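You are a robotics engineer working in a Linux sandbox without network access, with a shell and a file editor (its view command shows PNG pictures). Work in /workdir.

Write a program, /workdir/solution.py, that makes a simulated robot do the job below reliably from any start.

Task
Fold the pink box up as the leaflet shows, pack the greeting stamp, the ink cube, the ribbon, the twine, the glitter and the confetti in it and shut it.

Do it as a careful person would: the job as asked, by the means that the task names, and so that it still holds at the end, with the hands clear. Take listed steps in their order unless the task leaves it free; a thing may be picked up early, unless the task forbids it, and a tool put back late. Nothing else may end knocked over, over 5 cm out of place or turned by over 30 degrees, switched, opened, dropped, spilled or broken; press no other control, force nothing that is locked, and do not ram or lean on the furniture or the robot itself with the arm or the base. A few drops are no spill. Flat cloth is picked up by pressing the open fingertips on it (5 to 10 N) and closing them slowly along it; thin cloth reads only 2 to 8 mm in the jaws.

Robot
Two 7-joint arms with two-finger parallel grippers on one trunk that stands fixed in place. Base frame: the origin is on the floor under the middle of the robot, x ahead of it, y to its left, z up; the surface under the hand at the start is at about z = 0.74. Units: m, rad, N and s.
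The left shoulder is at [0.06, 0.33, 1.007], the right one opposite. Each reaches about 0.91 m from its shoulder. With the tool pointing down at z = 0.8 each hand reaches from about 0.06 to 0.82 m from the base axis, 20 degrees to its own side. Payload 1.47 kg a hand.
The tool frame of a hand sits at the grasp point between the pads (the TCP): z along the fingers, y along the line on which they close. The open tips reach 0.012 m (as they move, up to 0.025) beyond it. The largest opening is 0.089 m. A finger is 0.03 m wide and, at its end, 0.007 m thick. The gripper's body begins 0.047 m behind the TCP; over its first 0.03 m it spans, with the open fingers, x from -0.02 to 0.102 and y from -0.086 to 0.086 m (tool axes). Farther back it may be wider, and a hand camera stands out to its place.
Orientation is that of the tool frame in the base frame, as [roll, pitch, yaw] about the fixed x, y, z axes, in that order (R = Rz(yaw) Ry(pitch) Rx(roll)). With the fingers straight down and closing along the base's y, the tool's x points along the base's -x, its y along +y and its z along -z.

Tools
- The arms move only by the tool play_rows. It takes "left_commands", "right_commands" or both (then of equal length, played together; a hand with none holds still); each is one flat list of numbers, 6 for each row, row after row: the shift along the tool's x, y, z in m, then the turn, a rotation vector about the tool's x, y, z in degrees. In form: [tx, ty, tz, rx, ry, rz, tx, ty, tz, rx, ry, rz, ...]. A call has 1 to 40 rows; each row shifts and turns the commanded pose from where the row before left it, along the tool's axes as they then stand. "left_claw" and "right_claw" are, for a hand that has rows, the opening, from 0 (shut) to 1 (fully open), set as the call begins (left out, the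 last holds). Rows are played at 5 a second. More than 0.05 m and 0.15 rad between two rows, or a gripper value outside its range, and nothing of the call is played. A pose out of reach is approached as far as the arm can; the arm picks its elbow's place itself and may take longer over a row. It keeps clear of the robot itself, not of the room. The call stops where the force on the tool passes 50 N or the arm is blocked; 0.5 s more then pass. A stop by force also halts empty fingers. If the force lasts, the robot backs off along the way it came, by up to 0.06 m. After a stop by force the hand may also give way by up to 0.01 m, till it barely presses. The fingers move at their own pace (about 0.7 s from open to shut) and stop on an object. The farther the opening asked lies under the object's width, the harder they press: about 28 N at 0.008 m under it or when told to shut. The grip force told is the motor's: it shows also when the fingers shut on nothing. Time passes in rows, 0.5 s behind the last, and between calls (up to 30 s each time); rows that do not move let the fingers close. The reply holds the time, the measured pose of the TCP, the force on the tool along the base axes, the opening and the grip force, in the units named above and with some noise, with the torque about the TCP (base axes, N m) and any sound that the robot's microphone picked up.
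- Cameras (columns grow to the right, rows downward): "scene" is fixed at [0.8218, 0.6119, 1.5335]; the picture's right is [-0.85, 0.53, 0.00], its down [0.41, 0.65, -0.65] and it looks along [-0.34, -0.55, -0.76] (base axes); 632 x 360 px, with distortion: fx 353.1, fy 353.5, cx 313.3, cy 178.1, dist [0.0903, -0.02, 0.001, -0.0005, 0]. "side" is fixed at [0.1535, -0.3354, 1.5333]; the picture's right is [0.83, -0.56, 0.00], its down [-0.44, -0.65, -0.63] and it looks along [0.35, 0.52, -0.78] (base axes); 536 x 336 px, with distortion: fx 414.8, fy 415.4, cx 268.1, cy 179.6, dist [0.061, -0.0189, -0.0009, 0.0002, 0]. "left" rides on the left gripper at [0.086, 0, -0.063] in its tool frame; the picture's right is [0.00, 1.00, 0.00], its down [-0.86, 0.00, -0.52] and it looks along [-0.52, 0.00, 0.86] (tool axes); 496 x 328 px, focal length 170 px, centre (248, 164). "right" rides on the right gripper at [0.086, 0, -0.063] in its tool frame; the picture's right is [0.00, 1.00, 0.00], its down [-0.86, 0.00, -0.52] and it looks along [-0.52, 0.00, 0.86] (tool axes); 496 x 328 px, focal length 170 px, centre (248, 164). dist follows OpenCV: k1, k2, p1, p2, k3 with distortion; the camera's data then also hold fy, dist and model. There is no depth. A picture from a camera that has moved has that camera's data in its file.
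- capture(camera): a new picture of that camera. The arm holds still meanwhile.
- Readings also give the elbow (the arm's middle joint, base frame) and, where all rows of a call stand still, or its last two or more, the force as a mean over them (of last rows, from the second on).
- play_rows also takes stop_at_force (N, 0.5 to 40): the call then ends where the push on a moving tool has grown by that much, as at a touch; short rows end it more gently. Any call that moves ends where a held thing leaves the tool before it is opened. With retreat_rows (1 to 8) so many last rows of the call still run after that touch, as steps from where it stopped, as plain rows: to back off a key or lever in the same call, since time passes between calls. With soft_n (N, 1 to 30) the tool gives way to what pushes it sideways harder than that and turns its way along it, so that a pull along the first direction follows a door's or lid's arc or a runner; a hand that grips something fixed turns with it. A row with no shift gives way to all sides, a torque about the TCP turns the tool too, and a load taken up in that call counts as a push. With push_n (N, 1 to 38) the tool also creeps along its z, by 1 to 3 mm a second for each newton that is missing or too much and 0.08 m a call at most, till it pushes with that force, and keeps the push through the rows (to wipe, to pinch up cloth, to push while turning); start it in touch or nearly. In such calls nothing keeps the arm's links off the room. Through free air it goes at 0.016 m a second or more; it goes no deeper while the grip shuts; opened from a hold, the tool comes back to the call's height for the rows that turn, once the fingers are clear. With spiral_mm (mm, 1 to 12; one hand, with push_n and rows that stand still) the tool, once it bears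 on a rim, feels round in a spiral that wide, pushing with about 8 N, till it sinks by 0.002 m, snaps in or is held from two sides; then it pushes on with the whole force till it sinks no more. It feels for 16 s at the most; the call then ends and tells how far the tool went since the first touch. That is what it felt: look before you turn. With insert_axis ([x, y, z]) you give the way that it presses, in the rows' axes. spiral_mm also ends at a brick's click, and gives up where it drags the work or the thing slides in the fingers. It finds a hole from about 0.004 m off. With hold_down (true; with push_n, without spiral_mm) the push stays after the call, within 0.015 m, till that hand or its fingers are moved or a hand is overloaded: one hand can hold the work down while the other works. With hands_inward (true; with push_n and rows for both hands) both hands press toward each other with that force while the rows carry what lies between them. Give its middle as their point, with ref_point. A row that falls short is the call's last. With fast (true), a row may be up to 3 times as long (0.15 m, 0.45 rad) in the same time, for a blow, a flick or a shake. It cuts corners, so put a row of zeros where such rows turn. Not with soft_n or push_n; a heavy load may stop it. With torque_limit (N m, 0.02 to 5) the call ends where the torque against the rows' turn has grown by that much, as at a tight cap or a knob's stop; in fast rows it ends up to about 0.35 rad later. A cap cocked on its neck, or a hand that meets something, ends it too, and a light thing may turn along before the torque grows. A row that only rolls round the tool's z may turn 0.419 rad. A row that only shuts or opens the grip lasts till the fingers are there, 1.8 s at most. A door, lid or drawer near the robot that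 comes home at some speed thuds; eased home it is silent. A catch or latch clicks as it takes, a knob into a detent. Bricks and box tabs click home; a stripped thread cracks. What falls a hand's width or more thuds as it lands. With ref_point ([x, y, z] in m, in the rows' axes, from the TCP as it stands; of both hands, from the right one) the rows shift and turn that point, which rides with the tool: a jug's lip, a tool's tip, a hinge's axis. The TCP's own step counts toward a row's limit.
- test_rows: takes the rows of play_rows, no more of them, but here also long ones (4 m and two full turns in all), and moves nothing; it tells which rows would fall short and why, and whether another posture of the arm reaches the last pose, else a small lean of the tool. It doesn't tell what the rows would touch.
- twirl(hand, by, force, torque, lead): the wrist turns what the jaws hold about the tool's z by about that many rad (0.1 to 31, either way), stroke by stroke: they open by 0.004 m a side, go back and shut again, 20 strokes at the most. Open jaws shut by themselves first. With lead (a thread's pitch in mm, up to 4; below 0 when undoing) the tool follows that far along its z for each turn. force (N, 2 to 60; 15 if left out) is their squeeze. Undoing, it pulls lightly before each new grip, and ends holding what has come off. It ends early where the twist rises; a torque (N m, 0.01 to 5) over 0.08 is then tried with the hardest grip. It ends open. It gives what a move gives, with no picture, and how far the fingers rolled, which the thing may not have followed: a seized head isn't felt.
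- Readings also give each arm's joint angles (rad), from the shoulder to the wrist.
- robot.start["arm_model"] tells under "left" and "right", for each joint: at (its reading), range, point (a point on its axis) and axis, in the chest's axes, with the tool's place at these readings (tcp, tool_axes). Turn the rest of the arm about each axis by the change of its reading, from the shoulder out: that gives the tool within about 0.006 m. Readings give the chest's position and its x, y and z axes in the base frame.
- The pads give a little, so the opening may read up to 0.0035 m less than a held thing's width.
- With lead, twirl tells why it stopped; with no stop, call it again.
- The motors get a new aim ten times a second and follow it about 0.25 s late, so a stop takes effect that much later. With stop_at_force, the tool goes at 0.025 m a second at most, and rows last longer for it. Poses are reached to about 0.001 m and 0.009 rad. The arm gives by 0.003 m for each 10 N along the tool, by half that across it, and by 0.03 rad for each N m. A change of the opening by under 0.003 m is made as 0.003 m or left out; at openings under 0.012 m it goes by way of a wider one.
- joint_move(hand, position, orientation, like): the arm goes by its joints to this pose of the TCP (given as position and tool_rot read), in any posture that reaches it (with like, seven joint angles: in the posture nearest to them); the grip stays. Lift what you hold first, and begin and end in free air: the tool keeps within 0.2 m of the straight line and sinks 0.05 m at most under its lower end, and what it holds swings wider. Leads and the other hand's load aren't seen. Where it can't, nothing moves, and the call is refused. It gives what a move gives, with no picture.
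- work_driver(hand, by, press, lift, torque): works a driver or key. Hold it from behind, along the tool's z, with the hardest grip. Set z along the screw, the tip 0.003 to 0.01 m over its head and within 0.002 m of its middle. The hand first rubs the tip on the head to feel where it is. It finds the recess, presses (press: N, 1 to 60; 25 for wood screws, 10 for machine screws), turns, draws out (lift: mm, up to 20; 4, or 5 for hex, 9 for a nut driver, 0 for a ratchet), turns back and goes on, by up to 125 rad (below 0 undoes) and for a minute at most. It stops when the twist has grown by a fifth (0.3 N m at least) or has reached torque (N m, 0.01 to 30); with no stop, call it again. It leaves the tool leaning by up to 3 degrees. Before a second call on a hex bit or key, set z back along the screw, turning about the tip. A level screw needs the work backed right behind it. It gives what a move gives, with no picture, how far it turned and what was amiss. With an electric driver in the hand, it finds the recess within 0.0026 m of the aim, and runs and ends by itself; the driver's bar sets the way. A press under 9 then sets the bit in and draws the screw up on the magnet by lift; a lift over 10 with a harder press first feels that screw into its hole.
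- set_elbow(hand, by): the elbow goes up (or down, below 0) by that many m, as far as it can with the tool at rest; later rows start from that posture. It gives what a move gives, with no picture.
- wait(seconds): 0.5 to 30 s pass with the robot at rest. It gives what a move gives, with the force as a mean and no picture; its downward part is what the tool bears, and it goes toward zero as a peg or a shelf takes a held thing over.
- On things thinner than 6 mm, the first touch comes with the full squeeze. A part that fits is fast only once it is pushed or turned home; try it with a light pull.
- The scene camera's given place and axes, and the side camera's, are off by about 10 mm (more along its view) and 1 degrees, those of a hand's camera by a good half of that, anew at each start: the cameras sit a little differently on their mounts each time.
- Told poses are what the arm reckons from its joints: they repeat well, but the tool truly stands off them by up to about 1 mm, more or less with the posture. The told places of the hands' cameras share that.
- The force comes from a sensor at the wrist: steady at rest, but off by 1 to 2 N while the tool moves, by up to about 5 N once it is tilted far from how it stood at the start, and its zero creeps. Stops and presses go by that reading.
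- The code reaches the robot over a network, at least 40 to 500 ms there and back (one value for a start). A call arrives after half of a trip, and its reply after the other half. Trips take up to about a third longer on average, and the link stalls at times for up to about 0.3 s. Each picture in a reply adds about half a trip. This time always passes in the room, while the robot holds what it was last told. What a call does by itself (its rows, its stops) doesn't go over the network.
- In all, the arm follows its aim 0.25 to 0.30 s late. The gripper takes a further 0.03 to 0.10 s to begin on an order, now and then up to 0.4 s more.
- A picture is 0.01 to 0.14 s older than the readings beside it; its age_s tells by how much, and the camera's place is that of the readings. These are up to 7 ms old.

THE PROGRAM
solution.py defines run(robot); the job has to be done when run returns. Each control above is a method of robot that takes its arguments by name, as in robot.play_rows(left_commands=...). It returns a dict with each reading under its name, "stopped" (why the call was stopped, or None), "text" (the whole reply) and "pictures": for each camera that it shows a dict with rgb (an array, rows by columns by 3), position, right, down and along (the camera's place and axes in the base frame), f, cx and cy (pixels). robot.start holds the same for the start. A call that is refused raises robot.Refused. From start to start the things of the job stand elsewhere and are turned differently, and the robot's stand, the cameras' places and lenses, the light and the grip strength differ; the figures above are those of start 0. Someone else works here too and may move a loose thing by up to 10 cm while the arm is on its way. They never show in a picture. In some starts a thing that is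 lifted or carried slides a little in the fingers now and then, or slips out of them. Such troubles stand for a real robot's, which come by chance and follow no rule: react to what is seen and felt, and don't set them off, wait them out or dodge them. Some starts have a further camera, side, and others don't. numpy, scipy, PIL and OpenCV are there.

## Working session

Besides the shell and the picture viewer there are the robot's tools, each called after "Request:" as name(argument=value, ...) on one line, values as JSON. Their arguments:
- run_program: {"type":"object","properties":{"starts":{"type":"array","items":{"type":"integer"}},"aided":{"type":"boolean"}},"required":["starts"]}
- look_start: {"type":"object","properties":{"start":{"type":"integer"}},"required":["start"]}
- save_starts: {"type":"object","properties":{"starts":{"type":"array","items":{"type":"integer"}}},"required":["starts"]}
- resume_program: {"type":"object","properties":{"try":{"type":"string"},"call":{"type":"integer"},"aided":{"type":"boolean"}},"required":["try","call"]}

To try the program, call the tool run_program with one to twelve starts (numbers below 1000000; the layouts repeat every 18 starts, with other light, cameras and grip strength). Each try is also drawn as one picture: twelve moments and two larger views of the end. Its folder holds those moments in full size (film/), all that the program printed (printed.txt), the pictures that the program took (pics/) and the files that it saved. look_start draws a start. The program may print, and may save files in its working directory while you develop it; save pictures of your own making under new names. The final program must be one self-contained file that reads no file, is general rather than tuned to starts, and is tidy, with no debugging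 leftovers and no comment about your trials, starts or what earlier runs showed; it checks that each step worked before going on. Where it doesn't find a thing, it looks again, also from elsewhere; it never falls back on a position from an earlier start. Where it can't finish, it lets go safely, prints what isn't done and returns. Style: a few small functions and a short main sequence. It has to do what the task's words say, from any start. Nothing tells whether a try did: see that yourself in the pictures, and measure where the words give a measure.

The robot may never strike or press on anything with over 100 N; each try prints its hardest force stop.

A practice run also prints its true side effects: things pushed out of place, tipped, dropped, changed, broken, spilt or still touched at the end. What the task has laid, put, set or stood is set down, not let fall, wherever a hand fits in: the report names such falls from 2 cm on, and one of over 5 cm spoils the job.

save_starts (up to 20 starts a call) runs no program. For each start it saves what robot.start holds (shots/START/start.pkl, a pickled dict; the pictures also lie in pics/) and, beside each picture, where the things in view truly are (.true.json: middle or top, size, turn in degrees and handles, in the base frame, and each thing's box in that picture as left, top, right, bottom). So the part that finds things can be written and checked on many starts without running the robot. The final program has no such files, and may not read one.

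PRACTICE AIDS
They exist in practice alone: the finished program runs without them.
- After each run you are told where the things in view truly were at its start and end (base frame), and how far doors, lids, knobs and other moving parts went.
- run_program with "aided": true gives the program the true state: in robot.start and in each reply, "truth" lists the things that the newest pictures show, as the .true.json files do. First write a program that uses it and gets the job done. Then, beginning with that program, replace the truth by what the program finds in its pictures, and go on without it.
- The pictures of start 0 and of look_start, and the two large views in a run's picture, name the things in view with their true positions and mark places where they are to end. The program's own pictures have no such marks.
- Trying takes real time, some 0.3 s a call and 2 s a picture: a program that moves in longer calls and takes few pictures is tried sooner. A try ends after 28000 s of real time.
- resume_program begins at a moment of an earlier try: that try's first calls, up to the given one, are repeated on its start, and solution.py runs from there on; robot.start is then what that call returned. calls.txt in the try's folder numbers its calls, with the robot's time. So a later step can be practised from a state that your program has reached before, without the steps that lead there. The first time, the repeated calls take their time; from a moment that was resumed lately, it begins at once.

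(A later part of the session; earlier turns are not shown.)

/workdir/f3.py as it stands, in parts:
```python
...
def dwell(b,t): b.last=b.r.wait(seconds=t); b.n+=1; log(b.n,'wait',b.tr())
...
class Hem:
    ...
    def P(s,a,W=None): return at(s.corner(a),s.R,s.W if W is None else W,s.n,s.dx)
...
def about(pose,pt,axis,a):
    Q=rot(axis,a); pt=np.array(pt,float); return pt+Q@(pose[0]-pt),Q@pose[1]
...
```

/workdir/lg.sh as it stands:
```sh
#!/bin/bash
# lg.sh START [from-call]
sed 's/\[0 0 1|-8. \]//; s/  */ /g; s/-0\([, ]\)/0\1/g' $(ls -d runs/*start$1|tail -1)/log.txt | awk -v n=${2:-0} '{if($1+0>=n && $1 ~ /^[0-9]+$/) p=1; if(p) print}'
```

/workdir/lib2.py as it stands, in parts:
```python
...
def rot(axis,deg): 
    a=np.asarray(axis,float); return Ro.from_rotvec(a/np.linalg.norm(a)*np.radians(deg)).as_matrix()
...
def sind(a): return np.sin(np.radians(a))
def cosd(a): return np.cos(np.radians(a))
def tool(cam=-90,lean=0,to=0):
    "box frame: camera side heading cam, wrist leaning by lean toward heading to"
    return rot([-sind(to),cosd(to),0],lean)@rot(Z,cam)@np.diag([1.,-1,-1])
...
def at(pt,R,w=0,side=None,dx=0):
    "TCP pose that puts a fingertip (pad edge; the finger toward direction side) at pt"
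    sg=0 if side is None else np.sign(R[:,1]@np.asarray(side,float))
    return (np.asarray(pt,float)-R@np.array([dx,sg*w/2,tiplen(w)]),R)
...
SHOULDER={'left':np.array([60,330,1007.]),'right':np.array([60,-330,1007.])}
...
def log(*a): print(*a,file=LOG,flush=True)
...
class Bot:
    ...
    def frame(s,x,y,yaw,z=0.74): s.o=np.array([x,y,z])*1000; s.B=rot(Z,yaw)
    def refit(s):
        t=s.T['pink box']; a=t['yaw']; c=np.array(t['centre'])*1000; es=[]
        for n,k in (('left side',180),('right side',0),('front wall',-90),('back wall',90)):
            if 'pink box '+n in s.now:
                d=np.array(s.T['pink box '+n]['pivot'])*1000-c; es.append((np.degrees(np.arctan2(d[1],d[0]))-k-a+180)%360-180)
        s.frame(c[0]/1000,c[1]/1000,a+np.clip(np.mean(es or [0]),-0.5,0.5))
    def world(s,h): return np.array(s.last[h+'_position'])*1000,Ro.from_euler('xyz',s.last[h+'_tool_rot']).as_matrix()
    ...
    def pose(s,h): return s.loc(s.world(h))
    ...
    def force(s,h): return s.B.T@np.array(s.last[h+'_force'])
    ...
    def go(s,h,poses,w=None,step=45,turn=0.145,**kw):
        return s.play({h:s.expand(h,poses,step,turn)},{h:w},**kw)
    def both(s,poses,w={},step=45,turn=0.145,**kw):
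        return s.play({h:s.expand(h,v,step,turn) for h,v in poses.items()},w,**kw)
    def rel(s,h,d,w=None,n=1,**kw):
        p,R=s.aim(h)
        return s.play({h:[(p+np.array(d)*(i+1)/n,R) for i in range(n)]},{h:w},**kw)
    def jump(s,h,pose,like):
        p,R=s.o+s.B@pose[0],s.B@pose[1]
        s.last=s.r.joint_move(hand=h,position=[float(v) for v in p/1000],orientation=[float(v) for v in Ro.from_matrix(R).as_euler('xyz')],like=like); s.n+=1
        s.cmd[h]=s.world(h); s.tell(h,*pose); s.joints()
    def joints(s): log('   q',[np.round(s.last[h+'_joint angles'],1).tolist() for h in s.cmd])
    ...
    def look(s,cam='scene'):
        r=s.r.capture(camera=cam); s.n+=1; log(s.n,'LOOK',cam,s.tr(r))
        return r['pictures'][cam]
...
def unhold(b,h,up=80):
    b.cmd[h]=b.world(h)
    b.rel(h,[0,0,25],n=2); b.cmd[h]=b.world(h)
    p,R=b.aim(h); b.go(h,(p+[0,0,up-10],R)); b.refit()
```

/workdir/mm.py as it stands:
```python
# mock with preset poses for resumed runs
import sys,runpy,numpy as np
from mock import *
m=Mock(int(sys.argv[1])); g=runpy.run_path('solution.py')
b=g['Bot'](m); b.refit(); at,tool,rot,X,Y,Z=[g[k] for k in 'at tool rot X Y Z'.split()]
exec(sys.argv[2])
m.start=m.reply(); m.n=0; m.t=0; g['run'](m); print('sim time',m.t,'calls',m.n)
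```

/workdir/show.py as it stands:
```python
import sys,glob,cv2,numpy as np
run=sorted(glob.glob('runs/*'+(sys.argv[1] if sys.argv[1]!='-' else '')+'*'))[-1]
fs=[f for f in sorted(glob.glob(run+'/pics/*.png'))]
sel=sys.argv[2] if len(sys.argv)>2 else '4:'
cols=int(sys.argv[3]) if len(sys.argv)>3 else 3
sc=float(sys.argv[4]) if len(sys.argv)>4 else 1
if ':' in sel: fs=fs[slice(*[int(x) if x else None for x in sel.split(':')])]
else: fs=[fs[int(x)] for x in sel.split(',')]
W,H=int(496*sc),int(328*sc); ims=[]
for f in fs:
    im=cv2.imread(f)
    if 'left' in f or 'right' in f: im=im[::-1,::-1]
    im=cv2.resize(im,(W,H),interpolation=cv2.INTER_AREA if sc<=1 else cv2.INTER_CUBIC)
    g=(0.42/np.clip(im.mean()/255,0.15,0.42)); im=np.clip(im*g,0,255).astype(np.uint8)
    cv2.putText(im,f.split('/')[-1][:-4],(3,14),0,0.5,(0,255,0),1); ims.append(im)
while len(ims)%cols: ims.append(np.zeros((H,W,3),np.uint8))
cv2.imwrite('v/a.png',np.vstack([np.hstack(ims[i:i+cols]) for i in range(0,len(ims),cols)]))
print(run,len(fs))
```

Request:
resume_program(try="027_start22", call=93, aided=true)

```text
start 22: the program ran to its end; ended at 201 s after 12 calls; force stops 0; side effects: swap box is still touched; picture: runs/028_start22/film.png
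truly, at the start (base frame, m): pink box middle [0.463, 0.192, 0.741], turned -88.0 degrees; greeting stamp middle [0.481, -0.356, 0.757], turned 9.0 degrees; pink box inside top [0.465, 0.192, 0.743], turned -88.0 degrees; ink cube middle [0.571, -0.346, 0.757], turned -5.0 degrees; ribbon middle [0.472, -0.178, 0.757], turned -6.0 degrees; twine middle [0.564, -0.173, 0.757], turned 12.0 degrees; glitter middle [0.474, -0.268, 0.757], turned 10.0 degrees; confetti middle [0.566, -0.263, 0.757], turned -4.0 degrees; pink box right side middle [0.468, 0.067, 0.741], turned to 0.0 degrees (shut 90.0, open 0.0); pink box right back ear middle [0.557, 0.07, 0.741], turned to 0.0 degrees (shut 90.0, open 0.0); pink box back wall middle [0.554, 0.195, 0.741], turned to -0.0 degrees (shut 90.0, open 0.0); pink box right front ear middle [0.375, 0.064, 0.741], turned to -0.0 degrees (shut 90.0, open 0.0); pink box front wall middle [0.373, 0.189, 0.741], turned to -0.0 degrees (shut 90.0, open 0.0); pink box right lid wing middle [0.645, 0.084, 0.741], turned to 0.0 degrees (shut 90.0, open 0.0); pink box wall top middle [0.346, 0.188, 0.741], turned to -0.0 degrees (shut 90.0, open 0.0); pink box lid middle [0.639, 0.198, 0.741], turned to -0.0 degrees (shut 90.0, open 0.0)
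truly, at the end (base frame, m): pink box middle [0.461, 0.192, 0.741], turned -88.0 degrees; greeting stamp middle [0.481, -0.356, 0.757], turned 9.0 degrees; pink box inside top [0.463, 0.192, 0.743], turned -88.0 degrees; ink cube middle [0.571, -0.346, 0.757], turned -5.0 degrees; ribbon middle [0.472, -0.178, 0.757], turned -6.0 degrees; twine middle [0.564, -0.173, 0.757], turned 12.0 degrees; glitter middle [0.474, -0.268, 0.757], turned 10.0 degrees; confetti middle [0.566, -0.263, 0.757], turned -4.0 degrees; pink box inner wall middle [0.402, 0.19, 0.767], turned to 98.5 degrees (shut 90.0, open 0.0); pink box front wall middle [0.395, 0.189, 0.765], turned to 89.5 degrees (shut 90.0, open 0.0); pink box wall top middle [0.398, 0.189, 0.789], turned to 80.5 degrees (shut 90.0, open 0.0); pink box left front ear middle [0.395, 0.262, 0.766], turned to 89.6 degrees (shut 90.0, open 0.0); pink box right front ear middle [0.401, 0.117, 0.766], turned to 89.6 degrees (shut 90.0, open 0.0); pink box left side middle [0.457, 0.294, 0.765], turned to 88.7 degrees (shut 90.0, open 0.0); pink box right side middle [0.465, 0.09, 0.765], turned to 88.7 degrees (shut 90.0, open 0.0); pink box right back ear middle [0.527, 0.119, 0.765], turned to 92.0 degrees (shut 90.0, open 0.0)
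truly, parts that move: pink box right side turns from 90 (shut) to 0 (open) degrees: 0 at the start, 0 to 88.7 on the way, 88.7 at the end; pink box right back ear turns from 90 (shut) to 0 (open) degrees: 0 at the start, 0 to 92.1 on the way, 92 at the end; pink box back wall turns from 90 (shut) to 0 (open) degrees: -0 at the start, -0 to -0 on the way, -0 at the end; pink box right front ear turns from 90 (shut) to 0 (open) degrees: -0 at the start, -0 to 89.7 on the way, 89.6 at the end; pink box front wall turns from 90 (shut) to 0 (open) degrees: -0 at the start, -0 to 90.2 on the way, 89.5 at the end; pink box right lid wing turns from 90 (shut) to 0 (open) degrees: 0 at the start, 0 to 0 on the way, 0 at the end; pink box wall top turns from 90 (shut) to 0 (open) degrees: -0 at the start, -0 to 80.5 on the way, 80.5 at the end; pink box lid turns from 90 (shut) to 0 (open) degrees: -0 at the start, -0 to -0 on the way, -0 at the end
```

```bash
cd /workdir; ./lg.sh 22; python3 show.py - 0: 3 1
```

```text
94 L -66,-56,66 e-1,3,-2 F0,0,0 w40 fw=90 iw=102 lfe=90 ls=89 rbe=92 rfe=90 rs=89 wt=77 
95 L -68,-57,58 e-2,2,-3 F0,0,0 w0 fw=90 iw=102 lfe=90 ls=89 rbe=92 rfe=90 rs=89 wt=78 
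96 L -67,-55,52 e-1,4,10 F-1,1,0 w0 fw=90 iw=101 lfe=90 ls=89 rbe=92 rfe=90 rs=89 wt=78 STOP 
97 L -67,-55,51 F1,3,3 w0 fw=90 iw=101 lfe=90 ls=89 rbe=92 rfe=90 rs=89 wt=78 
98 L -67,-54,49 e0,1,3 F0,4,5 w0 fw=90 iw=98 lfe=90 ls=89 rbe=92 rfe=90 rs=89 wt=80 heard: click, click
99 L -67,-53,46 e0,1,2 F0,6,4 w0 [0 -1 1|-88 ] fw=90 iw=98 lfe=90 ls=89 rbe=92 rfe=90 rs=89 wt=80 
100 L -67,-54,43 e0,1,2 F0,4,2 w0 [0 -1 1|-88 ] fw=90 iw=98 lfe=90 ls=89 rbe=92 rfe=90 rs=89 wt=80 
101 L -68,-54,43 e0,1,4 F0,3,9 w0 [0 -1 1|-88 ] fw=90 iw=98 lfe=90 ls=89 rbe=92 rfe=90 rs=89 wt=80 
102 LOOK right [0 -1 1|-88 ] fw=90 iw=98 lfe=90 ls=89 rbe=92 rfe=90 rs=89 wt=80
103 L -68,-56,65 F0,0,0 w0 [-1 -2 1|-88 ] fw=90 iw=98 lfe=90 ls=89 rbe=92 rfe=90 rs=89 wt=80 
104 wait [-1 -2 1|-88 ] fw=90 iw=98 lfe=90 ls=89 rbe=92 rfe=90 rs=89 wt=80
105 LOOK right [-1 -2 1|-88 ] fw=90 iw=98 lfe=90 ls=89 rbe=92 rfe=90 rs=89 wt=80
runs/028_start22 2
```

```bash
cd /workdir
cat > f4.py <<'E'
def wall_grip(b,h='left',x=-30,tau=25,cam=0):
    R=tool(cam,tau,180); g=at([x-14,-63.3,9],R,9,None,-15 if cam==0 else 15)
    return g
def stand_up(b,dx,dy):
    h='left'; g=wall_grip(b); R=g[1]
    b.go(h,[(g[0]-70*R[:,2],R),g],w=35); b.go(h,[g]*3,w=0)
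    d=np.array([dx,dy,0.]); P=lambda a,up=2: (lambda q:(q[0]+d+up*Z,q[1]))(about(g,(0,66.6,0),X,-a))
    b.go(h,[(g[0]+2*Z,R),P(0)],step=20)
    b.go(h,[P(a) for a in range(8,49,8)]); b.joints()
    b.go(h,[P(a) for a in range(56,89,8)]); b.joints(); dwell(b,3); b.look('scene')
    b.go(h,[P(a,1) for a in range(80,47,-8)]); b.go(h,[P(48,1)]*2,w=35)
    p,R=P(48); b.go(h,(p-70*R[:,2],R)); b.look('scene'); b.joints()
def run(robot):
    b=Bot(robot,103)
    try:
        b.refit()
        b.go('left',at([-170,-60,170],tool(180,8,180)))
        unhold(b,'right'); b.go('right',at([160,-60,170],tool(0)))
        b.jump('left',at([-100,-63,150],tool(0,25,180)),[-0.3,-0.3,0.2,2.2,0.1,1.1,-1.6])
        stand_up(b,0,-65)
    except Abort: log('ABORT')
E
cat lib2.py f3.py f4.py > solution.py; python3 mm.py 22 "m.w={'left':3,'right':0}; b.jump('left',at([-68,-56,65],tool(180,8,180)),[-0.8,0.8,1.3,2.3,2.2,-0.8,-0.5]); b.jump('right',at([15,-35,4],rot(X,-16)@tool(0,2,0)),[1.1,0.7,-0.1,1.6,0.1,0.8,2.4])"; grep " q " log.txt
```

```text
   joint_move left [-1.   0.8  1.4  2.2  2.3 -0.9 -0.6] err 0
   joint_move right [ 0.9  0.9 -0.   1.2  0.3  1.2  2.3] err 0
   joint_move left [-0.2 -0.3  0.1  2.6  0.5  1.  -2. ] err 0
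sim time 24.79999999999998 calls 16
   q [[-1.0, 0.8, 1.4, 2.2, 2.3, -0.9, -0.6], [-1.3, -0.6, 1.0, 2.1, 0.5, 1.4, 2.6]]
   q [[-1.0, 0.8, 1.4, 2.2, 2.3, -0.9, -0.6], [0.9, 0.9, -0.0, 1.2, 0.3, 1.2, 2.3]]
   q [[-0.2, -0.3, 0.1, 2.6, 0.5, 1.0, -2.0], [1.0, 0.1, -0.2, 2.0, 0.0, 1.0, 2.3]]
   q [[-0.2, 0.4, 0.1, 2.0, 0.4, 1.6, -1.5], [1.0, 0.1, -0.2, 2.0, 0.0, 1.0, 2.3]]
   q [[-0.2, 1.3, 0.2, 0.7, 0.6, 2.5, -0.9], [1.0, 0.1, -0.2, 2.0, 0.0, 1.0, 2.3]]
   q [[-0.2, 0.5, 0.1, 1.7, 0.4, 1.8, -1.5], [1.0, 0.1, -0.2, 2.0, 0.0, 1.0, 2.3]]
```

Request:
resume_program(try="028_start22", call=103, aided=true)

```text
start 22: the program ran to its end; ended at 228 s after 16 calls; force stops 0; side effects: none; picture: runs/029_start22/film.png
truly, at the start (base frame, m): pink box middle [0.463, 0.192, 0.741], turned -88.0 degrees; greeting stamp middle [0.481, -0.356, 0.757], turned 9.0 degrees; pink box inside top [0.465, 0.192, 0.743], turned -88.0 degrees; ink cube middle [0.571, -0.346, 0.757], turned -5.0 degrees; ribbon middle [0.472, -0.178, 0.757], turned -6.0 degrees; twine middle [0.564, -0.173, 0.757], turned 12.0 degrees; glitter middle [0.474, -0.268, 0.757], turned 10.0 degrees; confetti middle [0.566, -0.263, 0.757], turned -4.0 degrees; pink box right side middle [0.468, 0.067, 0.741], turned to 0.0 degrees (shut 90.0, open 0.0); pink box right back ear middle [0.557, 0.07, 0.741], turned to 0.0 degrees (shut 90.0, open 0.0); pink box back wall middle [0.554, 0.195, 0.741], turned to -0.0 degrees (shut 90.0, open 0.0); pink box right front ear middle [0.375, 0.064, 0.741], turned to -0.0 degrees (shut 90.0, open 0.0); pink box front wall middle [0.373, 0.189, 0.741], turned to -0.0 degrees (shut 90.0, open 0.0); pink box right lid wing middle [0.645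, 0.084, 0.741], turned to 0.0 degrees (shut 90.0, open 0.0); pink box wall top middle [0.346, 0.188, 0.741], turned to -0.0 degrees (shut 90.0, open 0.0); pink box lid middle [0.639, 0.198, 0.741], turned to -0.0 degrees (shut 90.0, open 0.0)
truly, at the end (base frame, m): pink box middle [0.408, 0.188, 0.784], turned -87.0 degrees; greeting stamp middle [0.481, -0.356, 0.757], turned 9.0 degrees; pink box inside top [0.41, 0.188, 0.784], turned -87.0 degrees; ink cube middle [0.571, -0.346, 0.757], turned -5.0 degrees; ribbon middle [0.472, -0.178, 0.757], turned -6.0 degrees; twine middle [0.564, -0.173, 0.757], turned 12.0 degrees; glitter middle [0.474, -0.268, 0.757], turned 10.0 degrees; confetti middle [0.566, -0.263, 0.757], turned -4.0 degrees; pink box wall top middle [0.389, 0.187, 0.861], turned to 80.9 degrees (shut 90.0, open 0.0); pink box left side middle [0.418, 0.29, 0.802], turned to 88.9 degrees (shut 90.0, open 0.0); pink box inner wall middle [0.377, 0.186, 0.841], turned to 98.1 degrees (shut 90.0, open 0.0); pink box front wall middle [0.371, 0.186, 0.844], turned to 89.5 degrees (shut 90.0, open 0.0); pink box right side middle [0.428, 0.086, 0.802], turned to 88.9 degrees (shut 90.0, open 0.0); pink box left back ear middle [0.469, 0.266, 0.762], turned to 88.2 degrees (shut 90.0, open 0.0); pink box back wall middle [0.483, 0.191, 0.741], turned to 39.2 degrees (shut 90.0, open 0.0); pink box right back ear middle [0.475, 0.115, 0.762], turned to 90.8 degrees (shut 90.0, open 0.0)
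truly, parts that move: pink box right side turns from 90 (shut) to 0 (open) degrees: 0 at the start, 0 to 88.9 on the way, 88.9 at the end; pink box right back ear turns from 90 (shut) to 0 (open) degrees: 0 at the start, 0 to 92.1 on the way, 90.8 at the end; pink box back wall turns from 90 (shut) to 0 (open) degrees: -0 at the start, -0.3 to 84.5 on the way, 39.2 at the end; pink box right front ear turns from 90 (shut) to 0 (open) degrees: -0 at the start, -0 to 90 on the way, 89.6 at the end; pink box front wall turns from 90 (shut) to 0 (open) degrees: -0 at the start, -0 to 90.5 on the way, 89.5 at the end; pink box right lid wing turns from 90 (shut) to 0 (open) degrees: 0 at the start, 0 to 0 on the way, 0 at the end; pink box wall top turns from 90 (shut) to 0 (open) degrees: -0 at the start, -0 to 81 on the way, 80.9 at the end; pink box lid turns from 90 (shut) to 0 (open) degrees: -0 at the start, -0 to 2.6 on the way, 2.2 at the end
```

```bash
cd /workdir; ./lg.sh 22 | cut -c1-200; python3 show.py - 0: 2 1.3
```

```text
104 L -170,-58,170 F0,0,0 w0 fw=90 iw=98 ls=89 rbe=92 rfe=90 rs=89 wt=80 
105 R 18,-44,8 e2,-9,-20 F0,0,0 w0 [2 -4 1|-88 ] fw=90 iw=98 ls=89 rbe=92 rfe=90 rs=89 wt=80 
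106 R 18,-44,78 F0,0,0 w0 [2 -4 1|-88 ] fw=90 iw=98 lbe=89 ls=89 rbe=92 rfe=90 rs=89 wt=80 
107 R 161,-61,170 F0,0,1 w0 fw=90 iw=98 lbe=89 ls=89 rbe=92 rfe=90 rs=89 wt=80 
108 L -100,-63,150 F1,1,0 w0 fw=90 iw=98 lbe=89 ls=89 rbe=92 rfe=90 rs=89 wt=80 
 q [[-0.1, -0.4, -0.1, 2.6, 0.5, 1.0, -2.0], [0.9, 0.1, -0.1, 2.0, 0.0, 1.0, 2.3]]
109 L -31,-64,16 F0,1,0 w35 fw=90 iw=98 lbe=89 ls=89 rfe=90 rs=89 wt=80 
110 L -31,-63,15 F0,1,0 w10 [0 0 2|-88 ] fw=90 iw=100 lbe=89 ls=89 rfe=90 rs=89 wt=81 
111 L -31,-129,17 F0,1,0 w10 [0 -66 3|-88 ] fw=90 iw=100 lbe=89 ls=89 rfe=90 rs=89 wt=81 
112 L -32,-74,110 e-1,0,2 F2,3,2 w10 [0 -39 55|-88 46] bw=38 fw=90 iw=100 lbe=89 ls=89 rfe=90 rs=89 wt=81 
 q [[-0.0, 0.4, 0.0, 2.0, 0.4, 1.6, -1.5], [0.9, 0.1, -0.1, 2.0, 0.0, 1.0, 2.3]]
113 L -31,12,134 F2,4,4 w10 [1 3 70|-87 87] bw=84 fw=90 iw=100 lbe=89 ls=89 l=3 rfe=90 rs=89 wt=81 
 q [[-0.1, 1.3, 0.1, 0.8, 0.6, 2.4, -1.0], [0.9, 0.1, -0.1, 2.0, 0.0, 1.0, 2.3]]
114 wait [1 3 70|-87 87] bw=84 fw=90 iw=100 lbe=89 ls=89 l=2 rfe=90 rs=89 wt=81
115 LOOK scene [1 3 70|-87 87] bw=84 fw=90 iw=100 lbe=89 ls=89 l=2 rfe=90 rs=89 wt=81
116 L -31,-75,108 F1,2,0 w10 [0 -42 52|-87 48] bw=47 fw=90 iw=100 lbe=88 ls=89 rfe=90 rs=89 wt=81 
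117 L -31,-73,109 F1,3,0 w35 [0 -49 44|-87 39] bw=39 fw=90 iw=98 lbe=88 ls=89 rfe=90 rs=89 wt=81 
118 L -61,-26,152 F1,3,0 w35 [0 -49 44|-87 39] bw=39 fw=90 iw=98 lbe=88 ls=89 rfe=90 rs=89 wt=81 
119 LOOK scene [0 -49 44|-87 39] bw=39 fw=90 iw=98 lbe=88 ls=89 rfe=90 rs=89 wt=81
 q [[-0.1, 0.4, 0.0, 1.8, 0.4, 1.8, -1.5], [0.9, 0.1, -0.1, 2.0, 0.0, 1.0, 2.3]]
runs/029_start22 2
```

View /workdir/v/a.png

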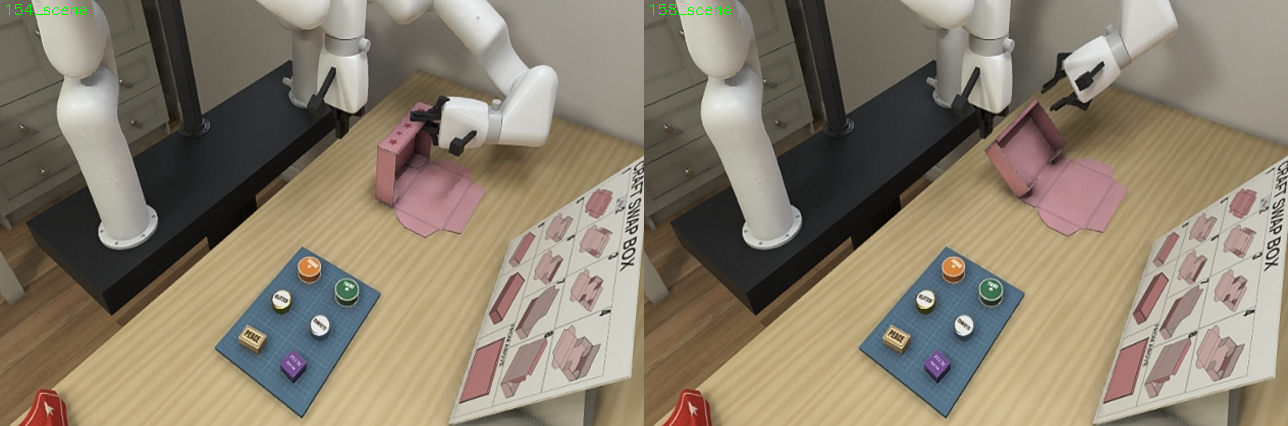

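```bash
cd /workdir; python3 - <<'E'
import json,glob
f=sorted(glob.glob('/workdir/runs/029_start22/pics/*.true.json'))
print(f[-3:])
f=glob.glob('/workdir/shots/22/pics/*scene.true.json')[0]
for t in json.load(open(f))['things']:
    if t['name'] in('pink box','pink box lid','pink box back wall','pink box inside','ribbon'): print(t)
E
cat > f5.py <<'E'
def refit_lid(b):
    T=b.T; p=np.array(T['pink box back wall']['pivot'])*1000; a=T['pink box']['yaw']
    if 'pink box left side' in b.now and 'pink box right side' in b.now:
        d=np.array(T['pink box right side']['pivot'])-T['pink box left side']['pivot']; a=np.degrees(np.arctan2(d[1],d[0]))
    c=p-rot(Z,a)@[0,66.6,0]; b.frame(c[0]/1000,c[1]/1000,a); log('lid frame',c,a)
def hold2(b,h,pt,R,f=28):
    p=np.array([pt[0],pt[1],0.]); dx=15*np.sign(-R[2,0])
    P=lambda z: at(p+[0,0,z],R,0,None,dx)
    b.go(h,[P(80),P(14),P(8)],w=0)
    b.go(h,P(-4),stop_at_force=3,step=1.5)
    d=b.B.T@(SHOULDER[h]-b.world(h)[0]); d[2]=0; r=np.linalg.norm(d)
    b.rel(h,d/r*(2+6*r/650)*f/28+[0,0,-f*0.45],n=3)
    b.rel(h,[0,0,0],n=3,push_n=f,hold_down=True,insert_axis=[float(v) for v in R.T@-Z])
def hem_flat(b,h,H,u,L,R,force,top=178,shift=np.zeros(3)):
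    H=np.array([H[0],H[1],0.]); P=lambda r,z,k=0: at(H+u*r+Z*z+k*shift,R,0,u) if 0 else at(H+u*r+Z*z+k*shift+7*R[:,1]*np.sign(R[:,1]@u),R)
    b.go(h,[P(L+7,70),P(L+7,12),P(L+7,6)],w=0); b.go(h,P(L+7,-4),stop_at_force=2,step=1.5)
    z0=b.pose(h)[0][2]-P(L+7,0)[0][2]-1.0; d=-force/1.7
    b.go(h,[P(L+7,z0),P(L+d,z0)],step=4); F=u@b.force(h)
    if not b.mock: d-=np.clip((force+1-F)/1.7,-2,3)
    r=L+d; log('z0 %.1f F %.1f d %.1f'%(z0,F,d))
    b.go(h,[P(r*cosd(a),z0+r*sind(a)+3*min(a/8,1)) for a in (0,2,4,6,9,12,16,20,25,30,36,42,50,60)])
    r=27; Q=lambda a: P(r*cosd(a)+1.5*sind(a),1.5+r*sind(a)-1.5*cosd(a),1)
    b.go(h,[Q(a) for a in range(70,131,10)])
    b.go(h,[Q(a) for a in np.linspace(140,top,5)])
    if top>170: b.rel(h,[0,0,-3],n=2)
    dwell(b,3)
    b.go(h,[Q(a) for a in np.linspace(top,50,8)]); b.rel(h,u*15+70*Z,n=2)
def run(robot):
    b=Bot(robot,119)
    try:
        if b.mock: b.refit()
        else: refit_lid(b)
        b.go('left',[at([-130,150,200],tool(90,10,180))],w=0)
        b.go('right',[at([190,-40,200],tool(45)),at([190,170,170],tool(90))],w=0); b.joints()
        hold2(b,'left',(-45,192),tool(180,16,180)); b.joints()
        if not b.mock: refit_lid(b)
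        hem_flat(b,'right',(97.5,195),X,37.5,tool(90,8,0),12); b.joints()
        b.look('scene')
    except Abort: log('ABORT')
E
cat lib2.py f3.py f4.py f5.py > solution.py; python3 mm.py 22 "b.frame(.395,.19,-87); m.truth=[t for t in m.truth if t['name']=='pink box']; m.truth[0]['centre']=[.395,.19,.741]; b.jump('left',at([-61,40,152],rot(X,-48)@tool(0,25,180)),[-0.1,0.4,0,1.8,0.4,1.8,-1.5]); b.jump('right',at([161,5,170],tool(0)),[0.9, 0.1, -0.1, 2.0, 0.0, 1.0, 2.3])"; grep " q " log.txt
```

```text
[]
{'name': 'pink box', 'centre': [0.463, 0.192, 0.741], 'size': [0.203, 0.133, 0.003], 'yaw': -88.0, 'tilt': 0, 'foot_top_z': [0.74, 0.743], 'box': [346, 122, 428, 179]}
{'name': 'pink box inside', 'top': [0.465, 0.192, 0.743], 'size': [0.176, 0.096], 'yaw': -88.0}
{'name': 'ribbon', 'centre': [0.472, -0.178, 0.757], 'size': [0.048, 0.048, 0.019], 'yaw': -6.0, 'tilt': 0, 'foot_top_z': [0.748, 0.767], 'box': [292, 217, 315, 240]}
{'name': 'pink box back wall', 'centre': [0.554, 0.195, 0.741], 'moves': 'turns', 'axis': [0.04, -1.0, 0.0], 'pivot': [0.53, 0.194, 0.741], 'now': -0.0, 'shut_open': [90.0, 0.0], 'box': [393, 138, 445, 186]}
{'name': 'pink box lid', 'centre': [0.639, 0.198, 0.741], 'moves': 'turns', 'axis': [0.04, -1.0, 0.0], 'pivot': [0.577, 0.196, 0.741], 'now': -0.0, 'shut_open': [90.0, 0.0], 'box': [411, 145, 491, 207]}
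   joint_move left [-0.1  0.4  0.   1.7  0.4  1.8 -1.5] err 0
   joint_move right [ 0.9  0.1 -0.1  2.   0.   1.   2.3] err 0
sim time 34.44999999999997 calls 17
   q [[-0.1, 0.4, 0.0, 1.7, 0.4, 1.8, -1.5], [-1.3, -0.6, 1.0, 2.1, 0.5, 1.4, 2.6]]
   q [[-0.1, 0.4, 0.0, 1.7, 0.4, 1.8, -1.5], [0.9, 0.1, -0.1, 2.0, 0.0, 1.0, 2.3]]
   q [[0.0, 0.0, -0.1, 2.0, 0.2, 1.1, -0.1], [0.7, 0.5, -0.1, 1.4, 0.1, 1.2, 0.5]]
   q [[0.2, 0.5, -0.1, 2.0, 0.6, 0.6, 1.3], [0.7, 0.5, -0.1, 1.4, 0.1, 1.2, 0.5]]
   q [[0.2, 0.5, -0.1, 2.0, 0.6, 0.6, 1.3], [0.6, 0.7, -0.1, 1.4, 0.2, 1.0, 0.5]]
```

```bash
cd /workdir; sed -i 's/37.5,tool(90,8,0),12/37.5,tool(90,2,180),12/' f5.py; cat lib2.py f3.py f4.py f5.py > solution.py
```

```text
(no output)
```

Request:
resume_program(try="029_start22", call=119, aided=true)

```text
start 22: the program ran to its end; ended at 266 s after 17 calls; force stops 0; side effects: swap box lid is still touched; picture: runs/030_start22/film.png
truly, at the start (base frame, m): pink box middle [0.463, 0.192, 0.741], turned -88.0 degrees; greeting stamp middle [0.481, -0.356, 0.757], turned 9.0 degrees; pink box inside top [0.465, 0.192, 0.743], turned -88.0 degrees; ink cube middle [0.571, -0.346, 0.757], turned -5.0 degrees; ribbon middle [0.472, -0.178, 0.757], turned -6.0 degrees; twine middle [0.564, -0.173, 0.757], turned 12.0 degrees; glitter middle [0.474, -0.268, 0.757], turned 10.0 degrees; confetti middle [0.566, -0.263, 0.757], turned -4.0 degrees; pink box right side middle [0.468, 0.067, 0.741], turned to 0.0 degrees (shut 90.0, open 0.0); pink box right back ear middle [0.557, 0.07, 0.741], turned to 0.0 degrees (shut 90.0, open 0.0); pink box back wall middle [0.554, 0.195, 0.741], turned to -0.0 degrees (shut 90.0, open 0.0); pink box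 right front ear middle [0.375, 0.064, 0.741], turned to -0.0 degrees (shut 90.0, open 0.0); pink box front wall middle [0.373, 0.189, 0.741], turned to -0.0 degrees (shut 90.0, open 0.0); pink box right lid wing middle [0.645, 0.084, 0.741], turned to 0.0 degrees (shut 90.0, open 0.0); pink box wall top middle [0.346, 0.188, 0.741], turned to -0.0 degrees (shut 90.0, open 0.0); pink box lid middle [0.639, 0.198, 0.741], turned to -0.0 degrees (shut 90.0, open 0.0)
truly, at the end (base frame, m): pink box middle [0.408, 0.188, 0.784], turned -87.0 degrees; greeting stamp middle [0.481, -0.356, 0.757], turned 9.0 degrees; pink box inside top [0.411, 0.188, 0.784], turned -87.0 degrees; ink cube middle [0.571, -0.346, 0.757], turned -5.0 degrees; ribbon middle [0.472, -0.178, 0.757], turned -6.0 degrees; twine middle [0.564, -0.173, 0.757], turned 12.0 degrees; glitter middle [0.474, -0.268, 0.757], turned 10.0 degrees; confetti middle [0.566, -0.263, 0.757], turned -4.0 degrees; pink box lid middle [0.568, 0.196, 0.741], turned to 0.0 degrees (shut 90.0, open 0.0); pink box lid flap middle [0.649, 0.2, 0.742], turned to 0.4 degrees (shut 90.0, open 0.0); pink box left lid wing middle [0.565, 0.31, 0.742], turned to 0.3 degrees (shut 90.0, open 0.0); pink box right lid wing middle [0.576, 0.102, 0.759], turned to 100.6 degrees (shut 90.0, open 0.0); pink box back wall middle [0.483, 0.191, 0.741], turned to 39.1 degrees (shut 90.0, open 0.0); pink box left back ear middle [0.469, 0.266, 0.762], turned to 88.2 degrees (shut 90.0, open 0.0); pink box right back ear middle [0.476, 0.115, 0.762], turned to 90.8 degrees (shut 90.0, open 0.0); pink box right side middle [0.428, 0.086, 0.802], turned to 88.8 degrees (shut 90.0, open 0.0)
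truly, parts that move: pink box right side turns from 90 (shut) to 0 (open) degrees: 0 at the start, 0 to 88.9 on the way, 88.8 at the end; pink box right back ear turns from 90 (shut) to 0 (open) degrees: 0 at the start, 0 to 92.1 on the way, 90.8 at the end; pink box back wall turns from 90 (shut) to 0 (open) degrees: -0 at the start, -0.3 to 84.5 on the way, 39.1 at the end; pink box right front ear turns from 90 (shut) to 0 (open) degrees: -0 at the start, -0 to 90 on the way, 89.6 at the end; pink box front wall turns from 90 (shut) to 0 (open) degrees: -0 at the start, -0 to 90.5 on the way, 89.5 at the end; pink box right lid wing turns from 90 (shut) to 0 (open) degrees: 0 at the start, 0 to 172 on the way, 100.6 at the end; pink box wall top turns from 90 (shut) to 0 (open) degrees: -0 at the start, -0 to 81 on the way, 80.9 at the end; pink box lid turns from 90 (shut) to 0 (open) degrees: -0 at the start, -0 to -0 on the way, 0 at the end
```

```bash
cd /workdir; sed -i 's/^sed .s/sed -E "s\/ (fw=(89|90)|[lr]s=8[89]|[lr][fb]e=(8[89]|9[012])|wt=8[01]|iw=(98|99|100))\/\/g" $(ls -d runs\/*start$1|tail -1)\/log.txt | sed \x27s/; s/ $(ls -d runs\/\*start$1|tail -1)\/log.txt | awk/ | awk/' lg.sh; cat lg.sh; ./lg.sh 22 | cut -c1-200; python3 show.py - 0: 2 1.3
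```

```text
#!/bin/bash
# lg.sh START [from-call]
sed -E "s/ (fw=(89|90)|[lr]s=8[89]|[lr][fb]e=(8[89]|9[012])|wt=8[01]|iw=(98|99|100))//g" $(ls -d runs/*start$1|tail -1)/log.txt | sed 's/\[0 0 1|-8. \]//; s/  */ /g; s/-0\([, ]\)/0\1/g' | awk -v n=${2:-0} '{if($1+0>=n && $1 ~ /^[0-9]+$/) p=1; if(p) print}'
120 L -129,151,200 F0,0,0 w0 [-1 16 44|-87 39] 
121 R 189,170,170 F0,0,1 w0 [-1 16 44|-87 39] 
 q [[0.0, 0.0, -0.1, 2.0, 0.2, 1.1, -0.1], [0.7, 0.5, -0.1, 1.4, 0.1, 1.2, 0.5]]
122 L -29,192,12 F0,0,0 w0 [-1 16 44|-87 39] bw=39 
123 L -29,192,7 e2,0,7 F0,1,0 w0 [-1 16 44|-87 39] bw=39 STOP 
124 L -29,192,6 e1,6,12 F2,2,17 w0 [-1 16 44|-87 39] bw=39 
125 L -29,192,6 e2,6,12 F1,-5,29 w0 [-1 16 44|-87 39] bw=39 
 q [[0.2, 0.5, -0.1, 2.0, 0.6, 0.6, 1.3], [0.7, 0.5, -0.1, 1.4, 0.1, 1.2, 0.5]]
lid frame [392.5 186.5 742. ] -87.0
126 R 149,194,5 F0,0,0 w0 [-1 16 44|-87 39] bw=39 
127 R 149,193,0 e0,-2,4 F0,0,0 w0 [-1 16 44|-87 39] bw=39 STOP 
128 R 142,197,0 e7,2,1 F11,-4,6 w0 [-1 16 44|-87 39] bw=39 
z0 -1.0 F 10.6 d -8.5
129 R 127,198,30 e7,3,2 F10,-3,7 w0 [0 16 44|-87 39] bw=39 rlw=51 
130 R 88,198,28 e-1,2,4 F0,1,6 w0 [0 16 44|-87 39] bw=39 rlw=122 
131 R 77,197,7 e-1,2,3 F-1,1,4 w0 [0 16 44|-87 39] bw=39 rlw=169 
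132 R 76,197,6 e-1,2,5 F0,-1,7 w0 [0 16 44|-87 39] bw=39 rlw=172 
133 wait [-1 16 44|-87 39] bw=39 rlw=172
134 R 123,195,21 F0,0,0 w0 [-1 16 44|-87 39] bw=39 rlw=101 
135 R 139,195,91 F0,0,0 w0 [-1 16 44|-87 39] bw=39 rlw=101 
 q [[0.2, 0.5, -0.1, 2.0, 0.6, 0.6, 1.3], [0.7, 0.8, -0.1, 1.2, 0.0, 1.2, 0.6]]
136 LOOK scene [-1 16 44|-87 39] bw=39 rlw=101
runs/030_start22 2
```

```bash
cd /workdir
python3 - <<'E'
s=open('/workdir/f5.py').read(); s=s[:s.index('def run(robot)')]
s=s.replace("P=lambda r,z,k=0: at(H+u*r+Z*z+k*shift,R,0,u) if 0 else at(H+u*r+Z*z+k*shift+7*R[:,1]*np.sign(R[:,1]@u),R)","dx=15*np.sign(-R[2,0]) if abs(R[2,0])>0.02 else 0\n    P=lambda r,z,k=0: at(H+u*r+Z*z+k*shift+7*R[:,1]*np.sign(R[:,1]@u),R,0,None,dx)")
open('/workdir/f5.py','w').write(s)
E
cat > m.py <<'E'
def run(robot):
    b=Bot(robot,135)
    try:
        b.frame(.3925,.1865,-87)
        b.cmd['left']=b.world('left'); b.rel('left',[0,0,25],n=2); b.cmd['left']=b.world('left'); b.rel('left',[-30,0,70],n=2)
        b.both({'left':at([-142,195,100],tool(90,2,0)),'right':at([90,170,100],tool(0,20,0))})
        hold2(b,'right',(10,170),tool(0,30,0)); b.joints()
        if not b.mock: refit_lid(b)
        hem_flat(b,'left',(-97.5,195),-X,37.5,tool(90,2,0),12,155); b.joints()
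        b.go('left',at([-60,290,100],tool(180,8,180)))
        hem_flat(b,'left',(-15,236.6),Y,38.4,rot(X,2)@tool(180,8,180),15,178,np.array([-25,0,0])); b.joints()
        b.look('scene')
    except Abort: log('ABORT')
E
cat lib2.py f3.py f4.py f5.py m.py > solution.py; python3 mm.py 22 "m.w={'left':0,'right':0}; b.frame(.3925,.1865,-87); b.jump('left',at([-29,192,6],tool(180,16,180)),[0.2, 0.5, -0.1, 2.0, 0.6, 0.6, 1.3]); b.jump('right',at([139,195,91],tool(90)),[0.7, 0.8, -0.1, 1.2, 0.0, 1.2, 0.6])"; grep " q " log.txt
```

```text
   joint_move left [ 0.2  0.5 -0.1  2.   0.5  0.7  1.3] err 0
   joint_move right [ 0.7  0.8 -0.1  1.2  0.   1.1  0.6] err 0
   !! call 6: hands 125 ik 0 bodyz 5 
   !! call 7: hands 131 ik 0 bodyz 5 
   !! call 20: hands 7 ik 0 bodyz 53 
   !! call 21: hands 7 ik 0 bodyz 53 
sim time 54.95000000000014 calls 28
   q [[0.2, 0.5, -0.1, 2.0, 0.5, 0.7, 1.3], [-1.3, -0.6, 1.0, 2.1, 0.5, 1.4, 2.6]]
   q [[0.2, 0.5, -0.1, 2.0, 0.5, 0.7, 1.3], [0.7, 0.8, -0.1, 1.2, 0.0, 1.1, 0.6]]
   q [[0.1, 0.3, -0.1, 2.0, -0.0, 0.9, 0.1], [0.7, 0.9, -0.0, 1.4, 0.8, 0.6, 1.7]]
   q [[0.1, 0.3, -0.1, 2.0, -0.0, 0.8, 0.1], [0.7, 0.9, -0.0, 1.4, 0.8, 0.6, 1.7]]
   q [[0.3, 0.6, -0.3, 1.6, 0.3, 0.9, 1.5], [0.7, 0.9, -0.0, 1.4, 0.8, 0.6, 1.7]]
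```

```bash
cd /workdir; python3 - <<'E'
s=open('/workdir/f5.py').read()
s=s.replace("""p=np.array([pt[0],pt[1],0.]); dx=15*np.sign(-R[2,0])
    P=lambda z: at(p+[0,0,z],R,0,None,dx)""","""p=np.array([pt[0],pt[1],0.]); low=lambda k,d: -d*np.sign(R[2,k])*R[:,k]*(abs(R[2,k])>0.02)
    P=lambda z: at(p+[0,0,z]-low(0,15)-low(1,7),R)""")
open('/workdir/f5.py','w').write(s)
s=open('/workdir/m.py').read()
s=s.replace("'right':at([90,170,100],tool(0,20,0))})","'right':[at([120,170,120],tool(180,10,0)),at([60,170,100],tool(270,28,0))]})").replace("(10,170),tool(0,30,0)","(15,170),tool(270,28,0)").replace("(-15,236.6)","(-22,236.6)")
open('/workdir/m.py','w').write(s)
E
cat lib2.py f3.py f4.py f5.py m.py > solution.py; python3 mm.py 22 "m.w={'left':0,'right':0}; b.frame(.3925,.1865,-87); b.jump('left',at([-29,192,6],tool(180,16,180)),[0.2, 0.5, -0.1, 2.0, 0.6, 0.6, 1.3]); b.jump('right',at([139,195,91],tool(90)),[0.7, 0.8, -0.1, 1.2, 0.0, 1.2, 0.6])"; grep " q " log.txt
```

```text
   joint_move left [ 0.2  0.5 -0.1  2.   0.5  0.7  1.3] err 0
   joint_move right [ 0.7  0.8 -0.1  1.2  0.   1.1  0.6] err 0
sim time 56.95000000000015 calls 28
   q [[0.2, 0.5, -0.1, 2.0, 0.5, 0.7, 1.3], [-1.3, -0.6, 1.0, 2.1, 0.5, 1.4, 2.6]]
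   q [[0.2, 0.5, -0.1, 2.0, 0.5, 0.7, 1.3], [0.7, 0.8, -0.1, 1.2, 0.0, 1.1, 0.6]]
   q [[0.1, 0.3, -0.1, 2.0, -0.0, 0.9, 0.1], [0.1, 1.1, 0.8, 1.4, -0.5, 0.6, -2.3]]
   q [[0.1, 0.3, -0.1, 2.0, -0.0, 0.8, 0.1], [0.1, 1.1, 0.8, 1.4, -0.5, 0.6, -2.3]]
   q [[0.3, 0.6, -0.3, 1.6, 0.3, 0.9, 1.5], [0.1, 1.1, 0.8, 1.4, -0.5, 0.6, -2.3]]
```

Request:
resume_program(try="030_start22", call=135, aided=true)

```text
start 22: the program ran to its end; ended at 329 s after 28 calls; force stops 0; side effects: swap box lid is still touched; picture: runs/031_start22/film.png
truly, at the start (base frame, m): pink box middle [0.463, 0.192, 0.741], turned -88.0 degrees; greeting stamp middle [0.481, -0.356, 0.757], turned 9.0 degrees; pink box inside top [0.465, 0.192, 0.743], turned -88.0 degrees; ink cube middle [0.571, -0.346, 0.757], turned -5.0 degrees; ribbon middle [0.472, -0.178, 0.757], turned -6.0 degrees; twine middle [0.564, -0.173, 0.757], turned 12.0 degrees; glitter middle [0.474, -0.268, 0.757], turned 10.0 degrees; confetti middle [0.566, -0.263, 0.757], turned -4.0 degrees; pink box right side middle [0.468, 0.067, 0.741], turned to 0.0 degrees (shut 90.0, open 0.0); pink box right back ear middle [0.557, 0.07, 0.741], turned to 0.0 degrees (shut 90.0, open 0.0); pink box back wall middle [0.554, 0.195, 0.741], turned to -0.0 degrees (shut 90.0, open 0.0); pink box right front ear middle [0.375, 0.064, 0.741], turned to -0.0 degrees (shut 90.0, open 0.0); pink box front wall middle [0.373, 0.189, 0.741], turned to -0.0 degrees (shut 90.0, open 0.0); pink box right lid wing middle [0.645, 0.084, 0.741], turned to 0.0 degrees (shut 90.0, open 0.0); pink box wall top middle [0.346, 0.188, 0.741], turned to -0.0 degrees (shut 90.0, open 0.0); pink box lid middle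 [0.639, 0.198, 0.741], turned to -0.0 degrees (shut 90.0, open 0.0)
truly, at the end (base frame, m): pink box middle [0.407, 0.186, 0.783], turned -87.0 degrees; greeting stamp middle [0.481, -0.356, 0.757], turned 9.0 degrees; pink box inside top [0.409, 0.187, 0.783], turned -87.0 degrees; ink cube middle [0.571, -0.346, 0.757], turned -5.0 degrees; ribbon middle [0.472, -0.178, 0.757], turned -6.0 degrees; twine middle [0.564, -0.173, 0.757], turned 12.0 degrees; glitter middle [0.474, -0.268, 0.757], turned 10.0 degrees; confetti middle [0.566, -0.263, 0.757], turned -4.0 degrees; pink box lid middle [0.567, 0.195, 0.741], turned to 0.1 degrees (shut 90.0, open 0.0); pink box right lid wing middle [0.575, 0.101, 0.759], turned to 100.6 degrees (shut 90.0, open 0.0); pink box back wall middle [0.482, 0.19, 0.741], turned to 38.8 degrees (shut 90.0, open 0.0); pink box lid flap middle [0.646, 0.199, 0.749], turned to 24.2 degrees (shut 90.0, open 0.0); pink box right back ear middle [0.475, 0.114, 0.763], turned to 90.7 degrees (shut 90.0, open 0.0); pink box left lid wing middle [0.565, 0.293, 0.759], turned to 84.9 degrees (shut 90.0, open 0.0); pink box left back ear middle [0.468, 0.265, 0.762], turned to 88.1 degrees (shut 90.0, open 0.0); pink box right side middle [0.427, 0.085, 0.802], turned to 88.7 degrees (shut 90.0, open 0.0)
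truly, parts that move: pink box right side turns from 90 (shut) to 0 (open) degrees: 0 at the start, 0 to 88.9 on the way, 88.7 at the end; pink box right back ear turns from 90 (shut) to 0 (open) degrees: 0 at the start, 0 to 90.8 on the way, 90.7 at the end; pink box back wall turns from 90 (shut) to 0 (open) degrees: -0 at the start, -0 to 39.2 on the way, 38.8 at the end; pink box right front ear turns from 90 (shut) to 0 (open) degrees: -0 at the start, -0 to -0 on the way, -0 at the end; pink box front wall turns from 90 (shut) to 0 (open) degrees: -0 at the start, -0 to 89.5 on the way, 89.5 at the end; pink box right lid wing turns from 90 (shut) to 0 (open) degrees: 0 at the start, 0 to 172 on the way, 100.6 at the end; pink box wall top turns from 90 (shut) to 0 (open) degrees: -0 at the start, -0 to 80.9 on the way, 80.9 at the end; pink box lid turns from 90 (shut) to 0 (open) degrees: -0 at the start, -0 to 0.1 on the way, 0.1 at the end
```

```bash
cd /workdir; ./lg.sh 22 | cut -c1-200; python3 show.py - 0: 2 1.3
```

```text
136 L -31,185,13 e-2,-7,-18 F0,0,0 w0 [0 16 43|-87 39] bw=39 rlw=101 
137 L -61,185,84 F0,0,0 w0 [0 16 43|-87 39] bw=39 rlw=101 
138 L -142,196,101 F0,0,0 w0 [0 16 43|-87 39] bw=39 rlw=101 
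138 R 59,170,101 F0,0,0 w0 [0 16 43|-87 39] bw=39 rlw=101 
139 R 8,170,12 F0,0,0 w0 [0 16 43|-87 39] bw=39 rlw=101 
140 R 8,171,5 e-1,1,6 F0,0,1 w0 [0 16 43|-87 39] bw=39 rlw=101 STOP 
141 R 10,169,4 e-3,4,11 F-4,4,11 w0 [1 14 43|-87 39] bw=39 rlw=101 
142 R 10,169,4 e-3,4,11 F3,-4,27 w0 [1 14 43|-87 39] bw=39 rlw=101 
 q [[0.1, 0.3, -0.1, 2.0, -0.0, 0.9, 0.1], [0.2, 1.1, 0.7, 1.4, -0.3, 0.5, -2.5]]
lid frame [392.5 185.5 741. ] -87.0
143 L -149,194,7 F0,0,0 w0 [0 15 43|-87 39] bw=39 rlw=101 
144 L -149,194,0 e0,-1,4 F0,0,0 w0 [0 15 43|-87 39] bw=39 rlw=101 STOP 
145 L -142,197,0 e-7,2,1 F-9,-1,4 w0 [0 15 43|-87 39] bw=39 rlw=101 
z0 -1.3 F 9.0 d -9.4
146 L -127,197,29 e-9,2,3 F-11,-2,7 w0 [0 15 43|-87 39] bw=39 llw=50 rlw=101 
147 L -87,197,27 e2,2,3 F0,-1,6 w0 [0 15 43|-87 39] bw=39 llw=124 rlw=101 
148 L -80,197,17 e0,2,2 F-1,0,4 w0 [0 15 43|-87 39] bw=39 llw=147 rlw=101 
149 wait [0 15 43|-87 39] bw=39 llw=148 rlw=101
150 L -123,196,21 F0,0,0 w0 [0 15 43|-87 39] bw=39 llw=85 rlw=101 
151 L -138,197,91 F0,0,0 w0 [0 15 43|-87 39] bw=39 llw=85 rlw=101 
 q [[0.1, 0.3, -0.1, 2.0, -0.0, 0.8, 0.1], [0.2, 1.1, 0.7, 1.4, -0.3, 0.5, -2.5]]
152 L -60,292,99 F0,0,0 w0 [0 15 43|-87 39] bw=39 llw=85 rlw=101 
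153 L -8,290,8 F0,0,0 w0 [-1 15 43|-87 39] bw=39 llw=85 rlw=101 
154 L -9,290,2 e-2,1,4 F0,0,0 w0 [-1 15 43|-87 39] bw=39 llw=85 rlw=101 STOP 
155 L -7,280,4 e0,7,3 F1,12,0 w0 [-1 15 43|-87 39] bw=39 llw=85 lf=4 rlw=101 
z0 -1.3 F 12.1 d -11.1
156 L -7,263,33 e0,5,5 F0,9,5 w0 [0 15 43|-87 39] bw=39 llw=85 lf=55 rlw=101 
157 L -32,228,25 F0,0,0 w0 [0 15 43|-87 39] bw=39 llw=85 lf=24 rlw=101 
158 L -31,217,5 F0,0,0 w0 [0 15 43|-87 39] bw=39 llw=85 lf=24 rlw=101 
159 L -32,217,5 F-1,-1,3 w0 [0 15 43|-87 39] bw=39 llw=85 lf=24 rlw=101 
160 wait [0 15 43|-87 39] bw=39 llw=85 lf=24 rlw=101
161 L -32,262,23 F0,0,0 w0 [0 15 43|-87 39] bw=39 llw=85 lf=24 rlw=101 
162 L -33,277,92 F0,0,0 w0 [0 15 43|-87 39] bw=39 llw=85 lf=24 rlw=101 
 q [[0.3, 0.6, -0.2, 1.6, 0.3, 0.9, 1.5], [0.2, 1.1, 0.7, 1.4, -0.3, 0.5, -2.5]]
163 LOOK scene [0 15 43|-87 39] bw=39 llw=85 lf=24 rlw=101
runs/031_start22 1
```

```bash
cd /workdir; python3 - <<'E'
s=open('/workdir/f5.py').read()
s=s.replace("(0,2,4,6,9,12,16,20,25,30,36,42,50,60)])","(0,2,4,6,9,12,16,20,25,30,36,42,48)])\n    b.go(h,[P(r*cosd(48)-3,19),P(8,19),P(0,21),P(0,21,1)],step=5)")
s=s.replace("for a in range(70,131,10)]","for a in range(100,131,10)]")
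open('/workdir/f5.py','w').write(s)
E
cat > m.py <<'E'
def run(robot):
    b=Bot(robot,152)
    try:
        b.frame(.3925,.1855,-87)
        hem_flat(b,'left',(-22,236.6),Y,38.4,rot(X,2)@tool(180,8,180),15,178,np.array([-20,0,0])); b.joints()
        b.look('scene')
    except Abort: log('ABORT')
E
cat lib2.py f3.py f4.py f5.py m.py > solution.py
```

```text
(no output)
```

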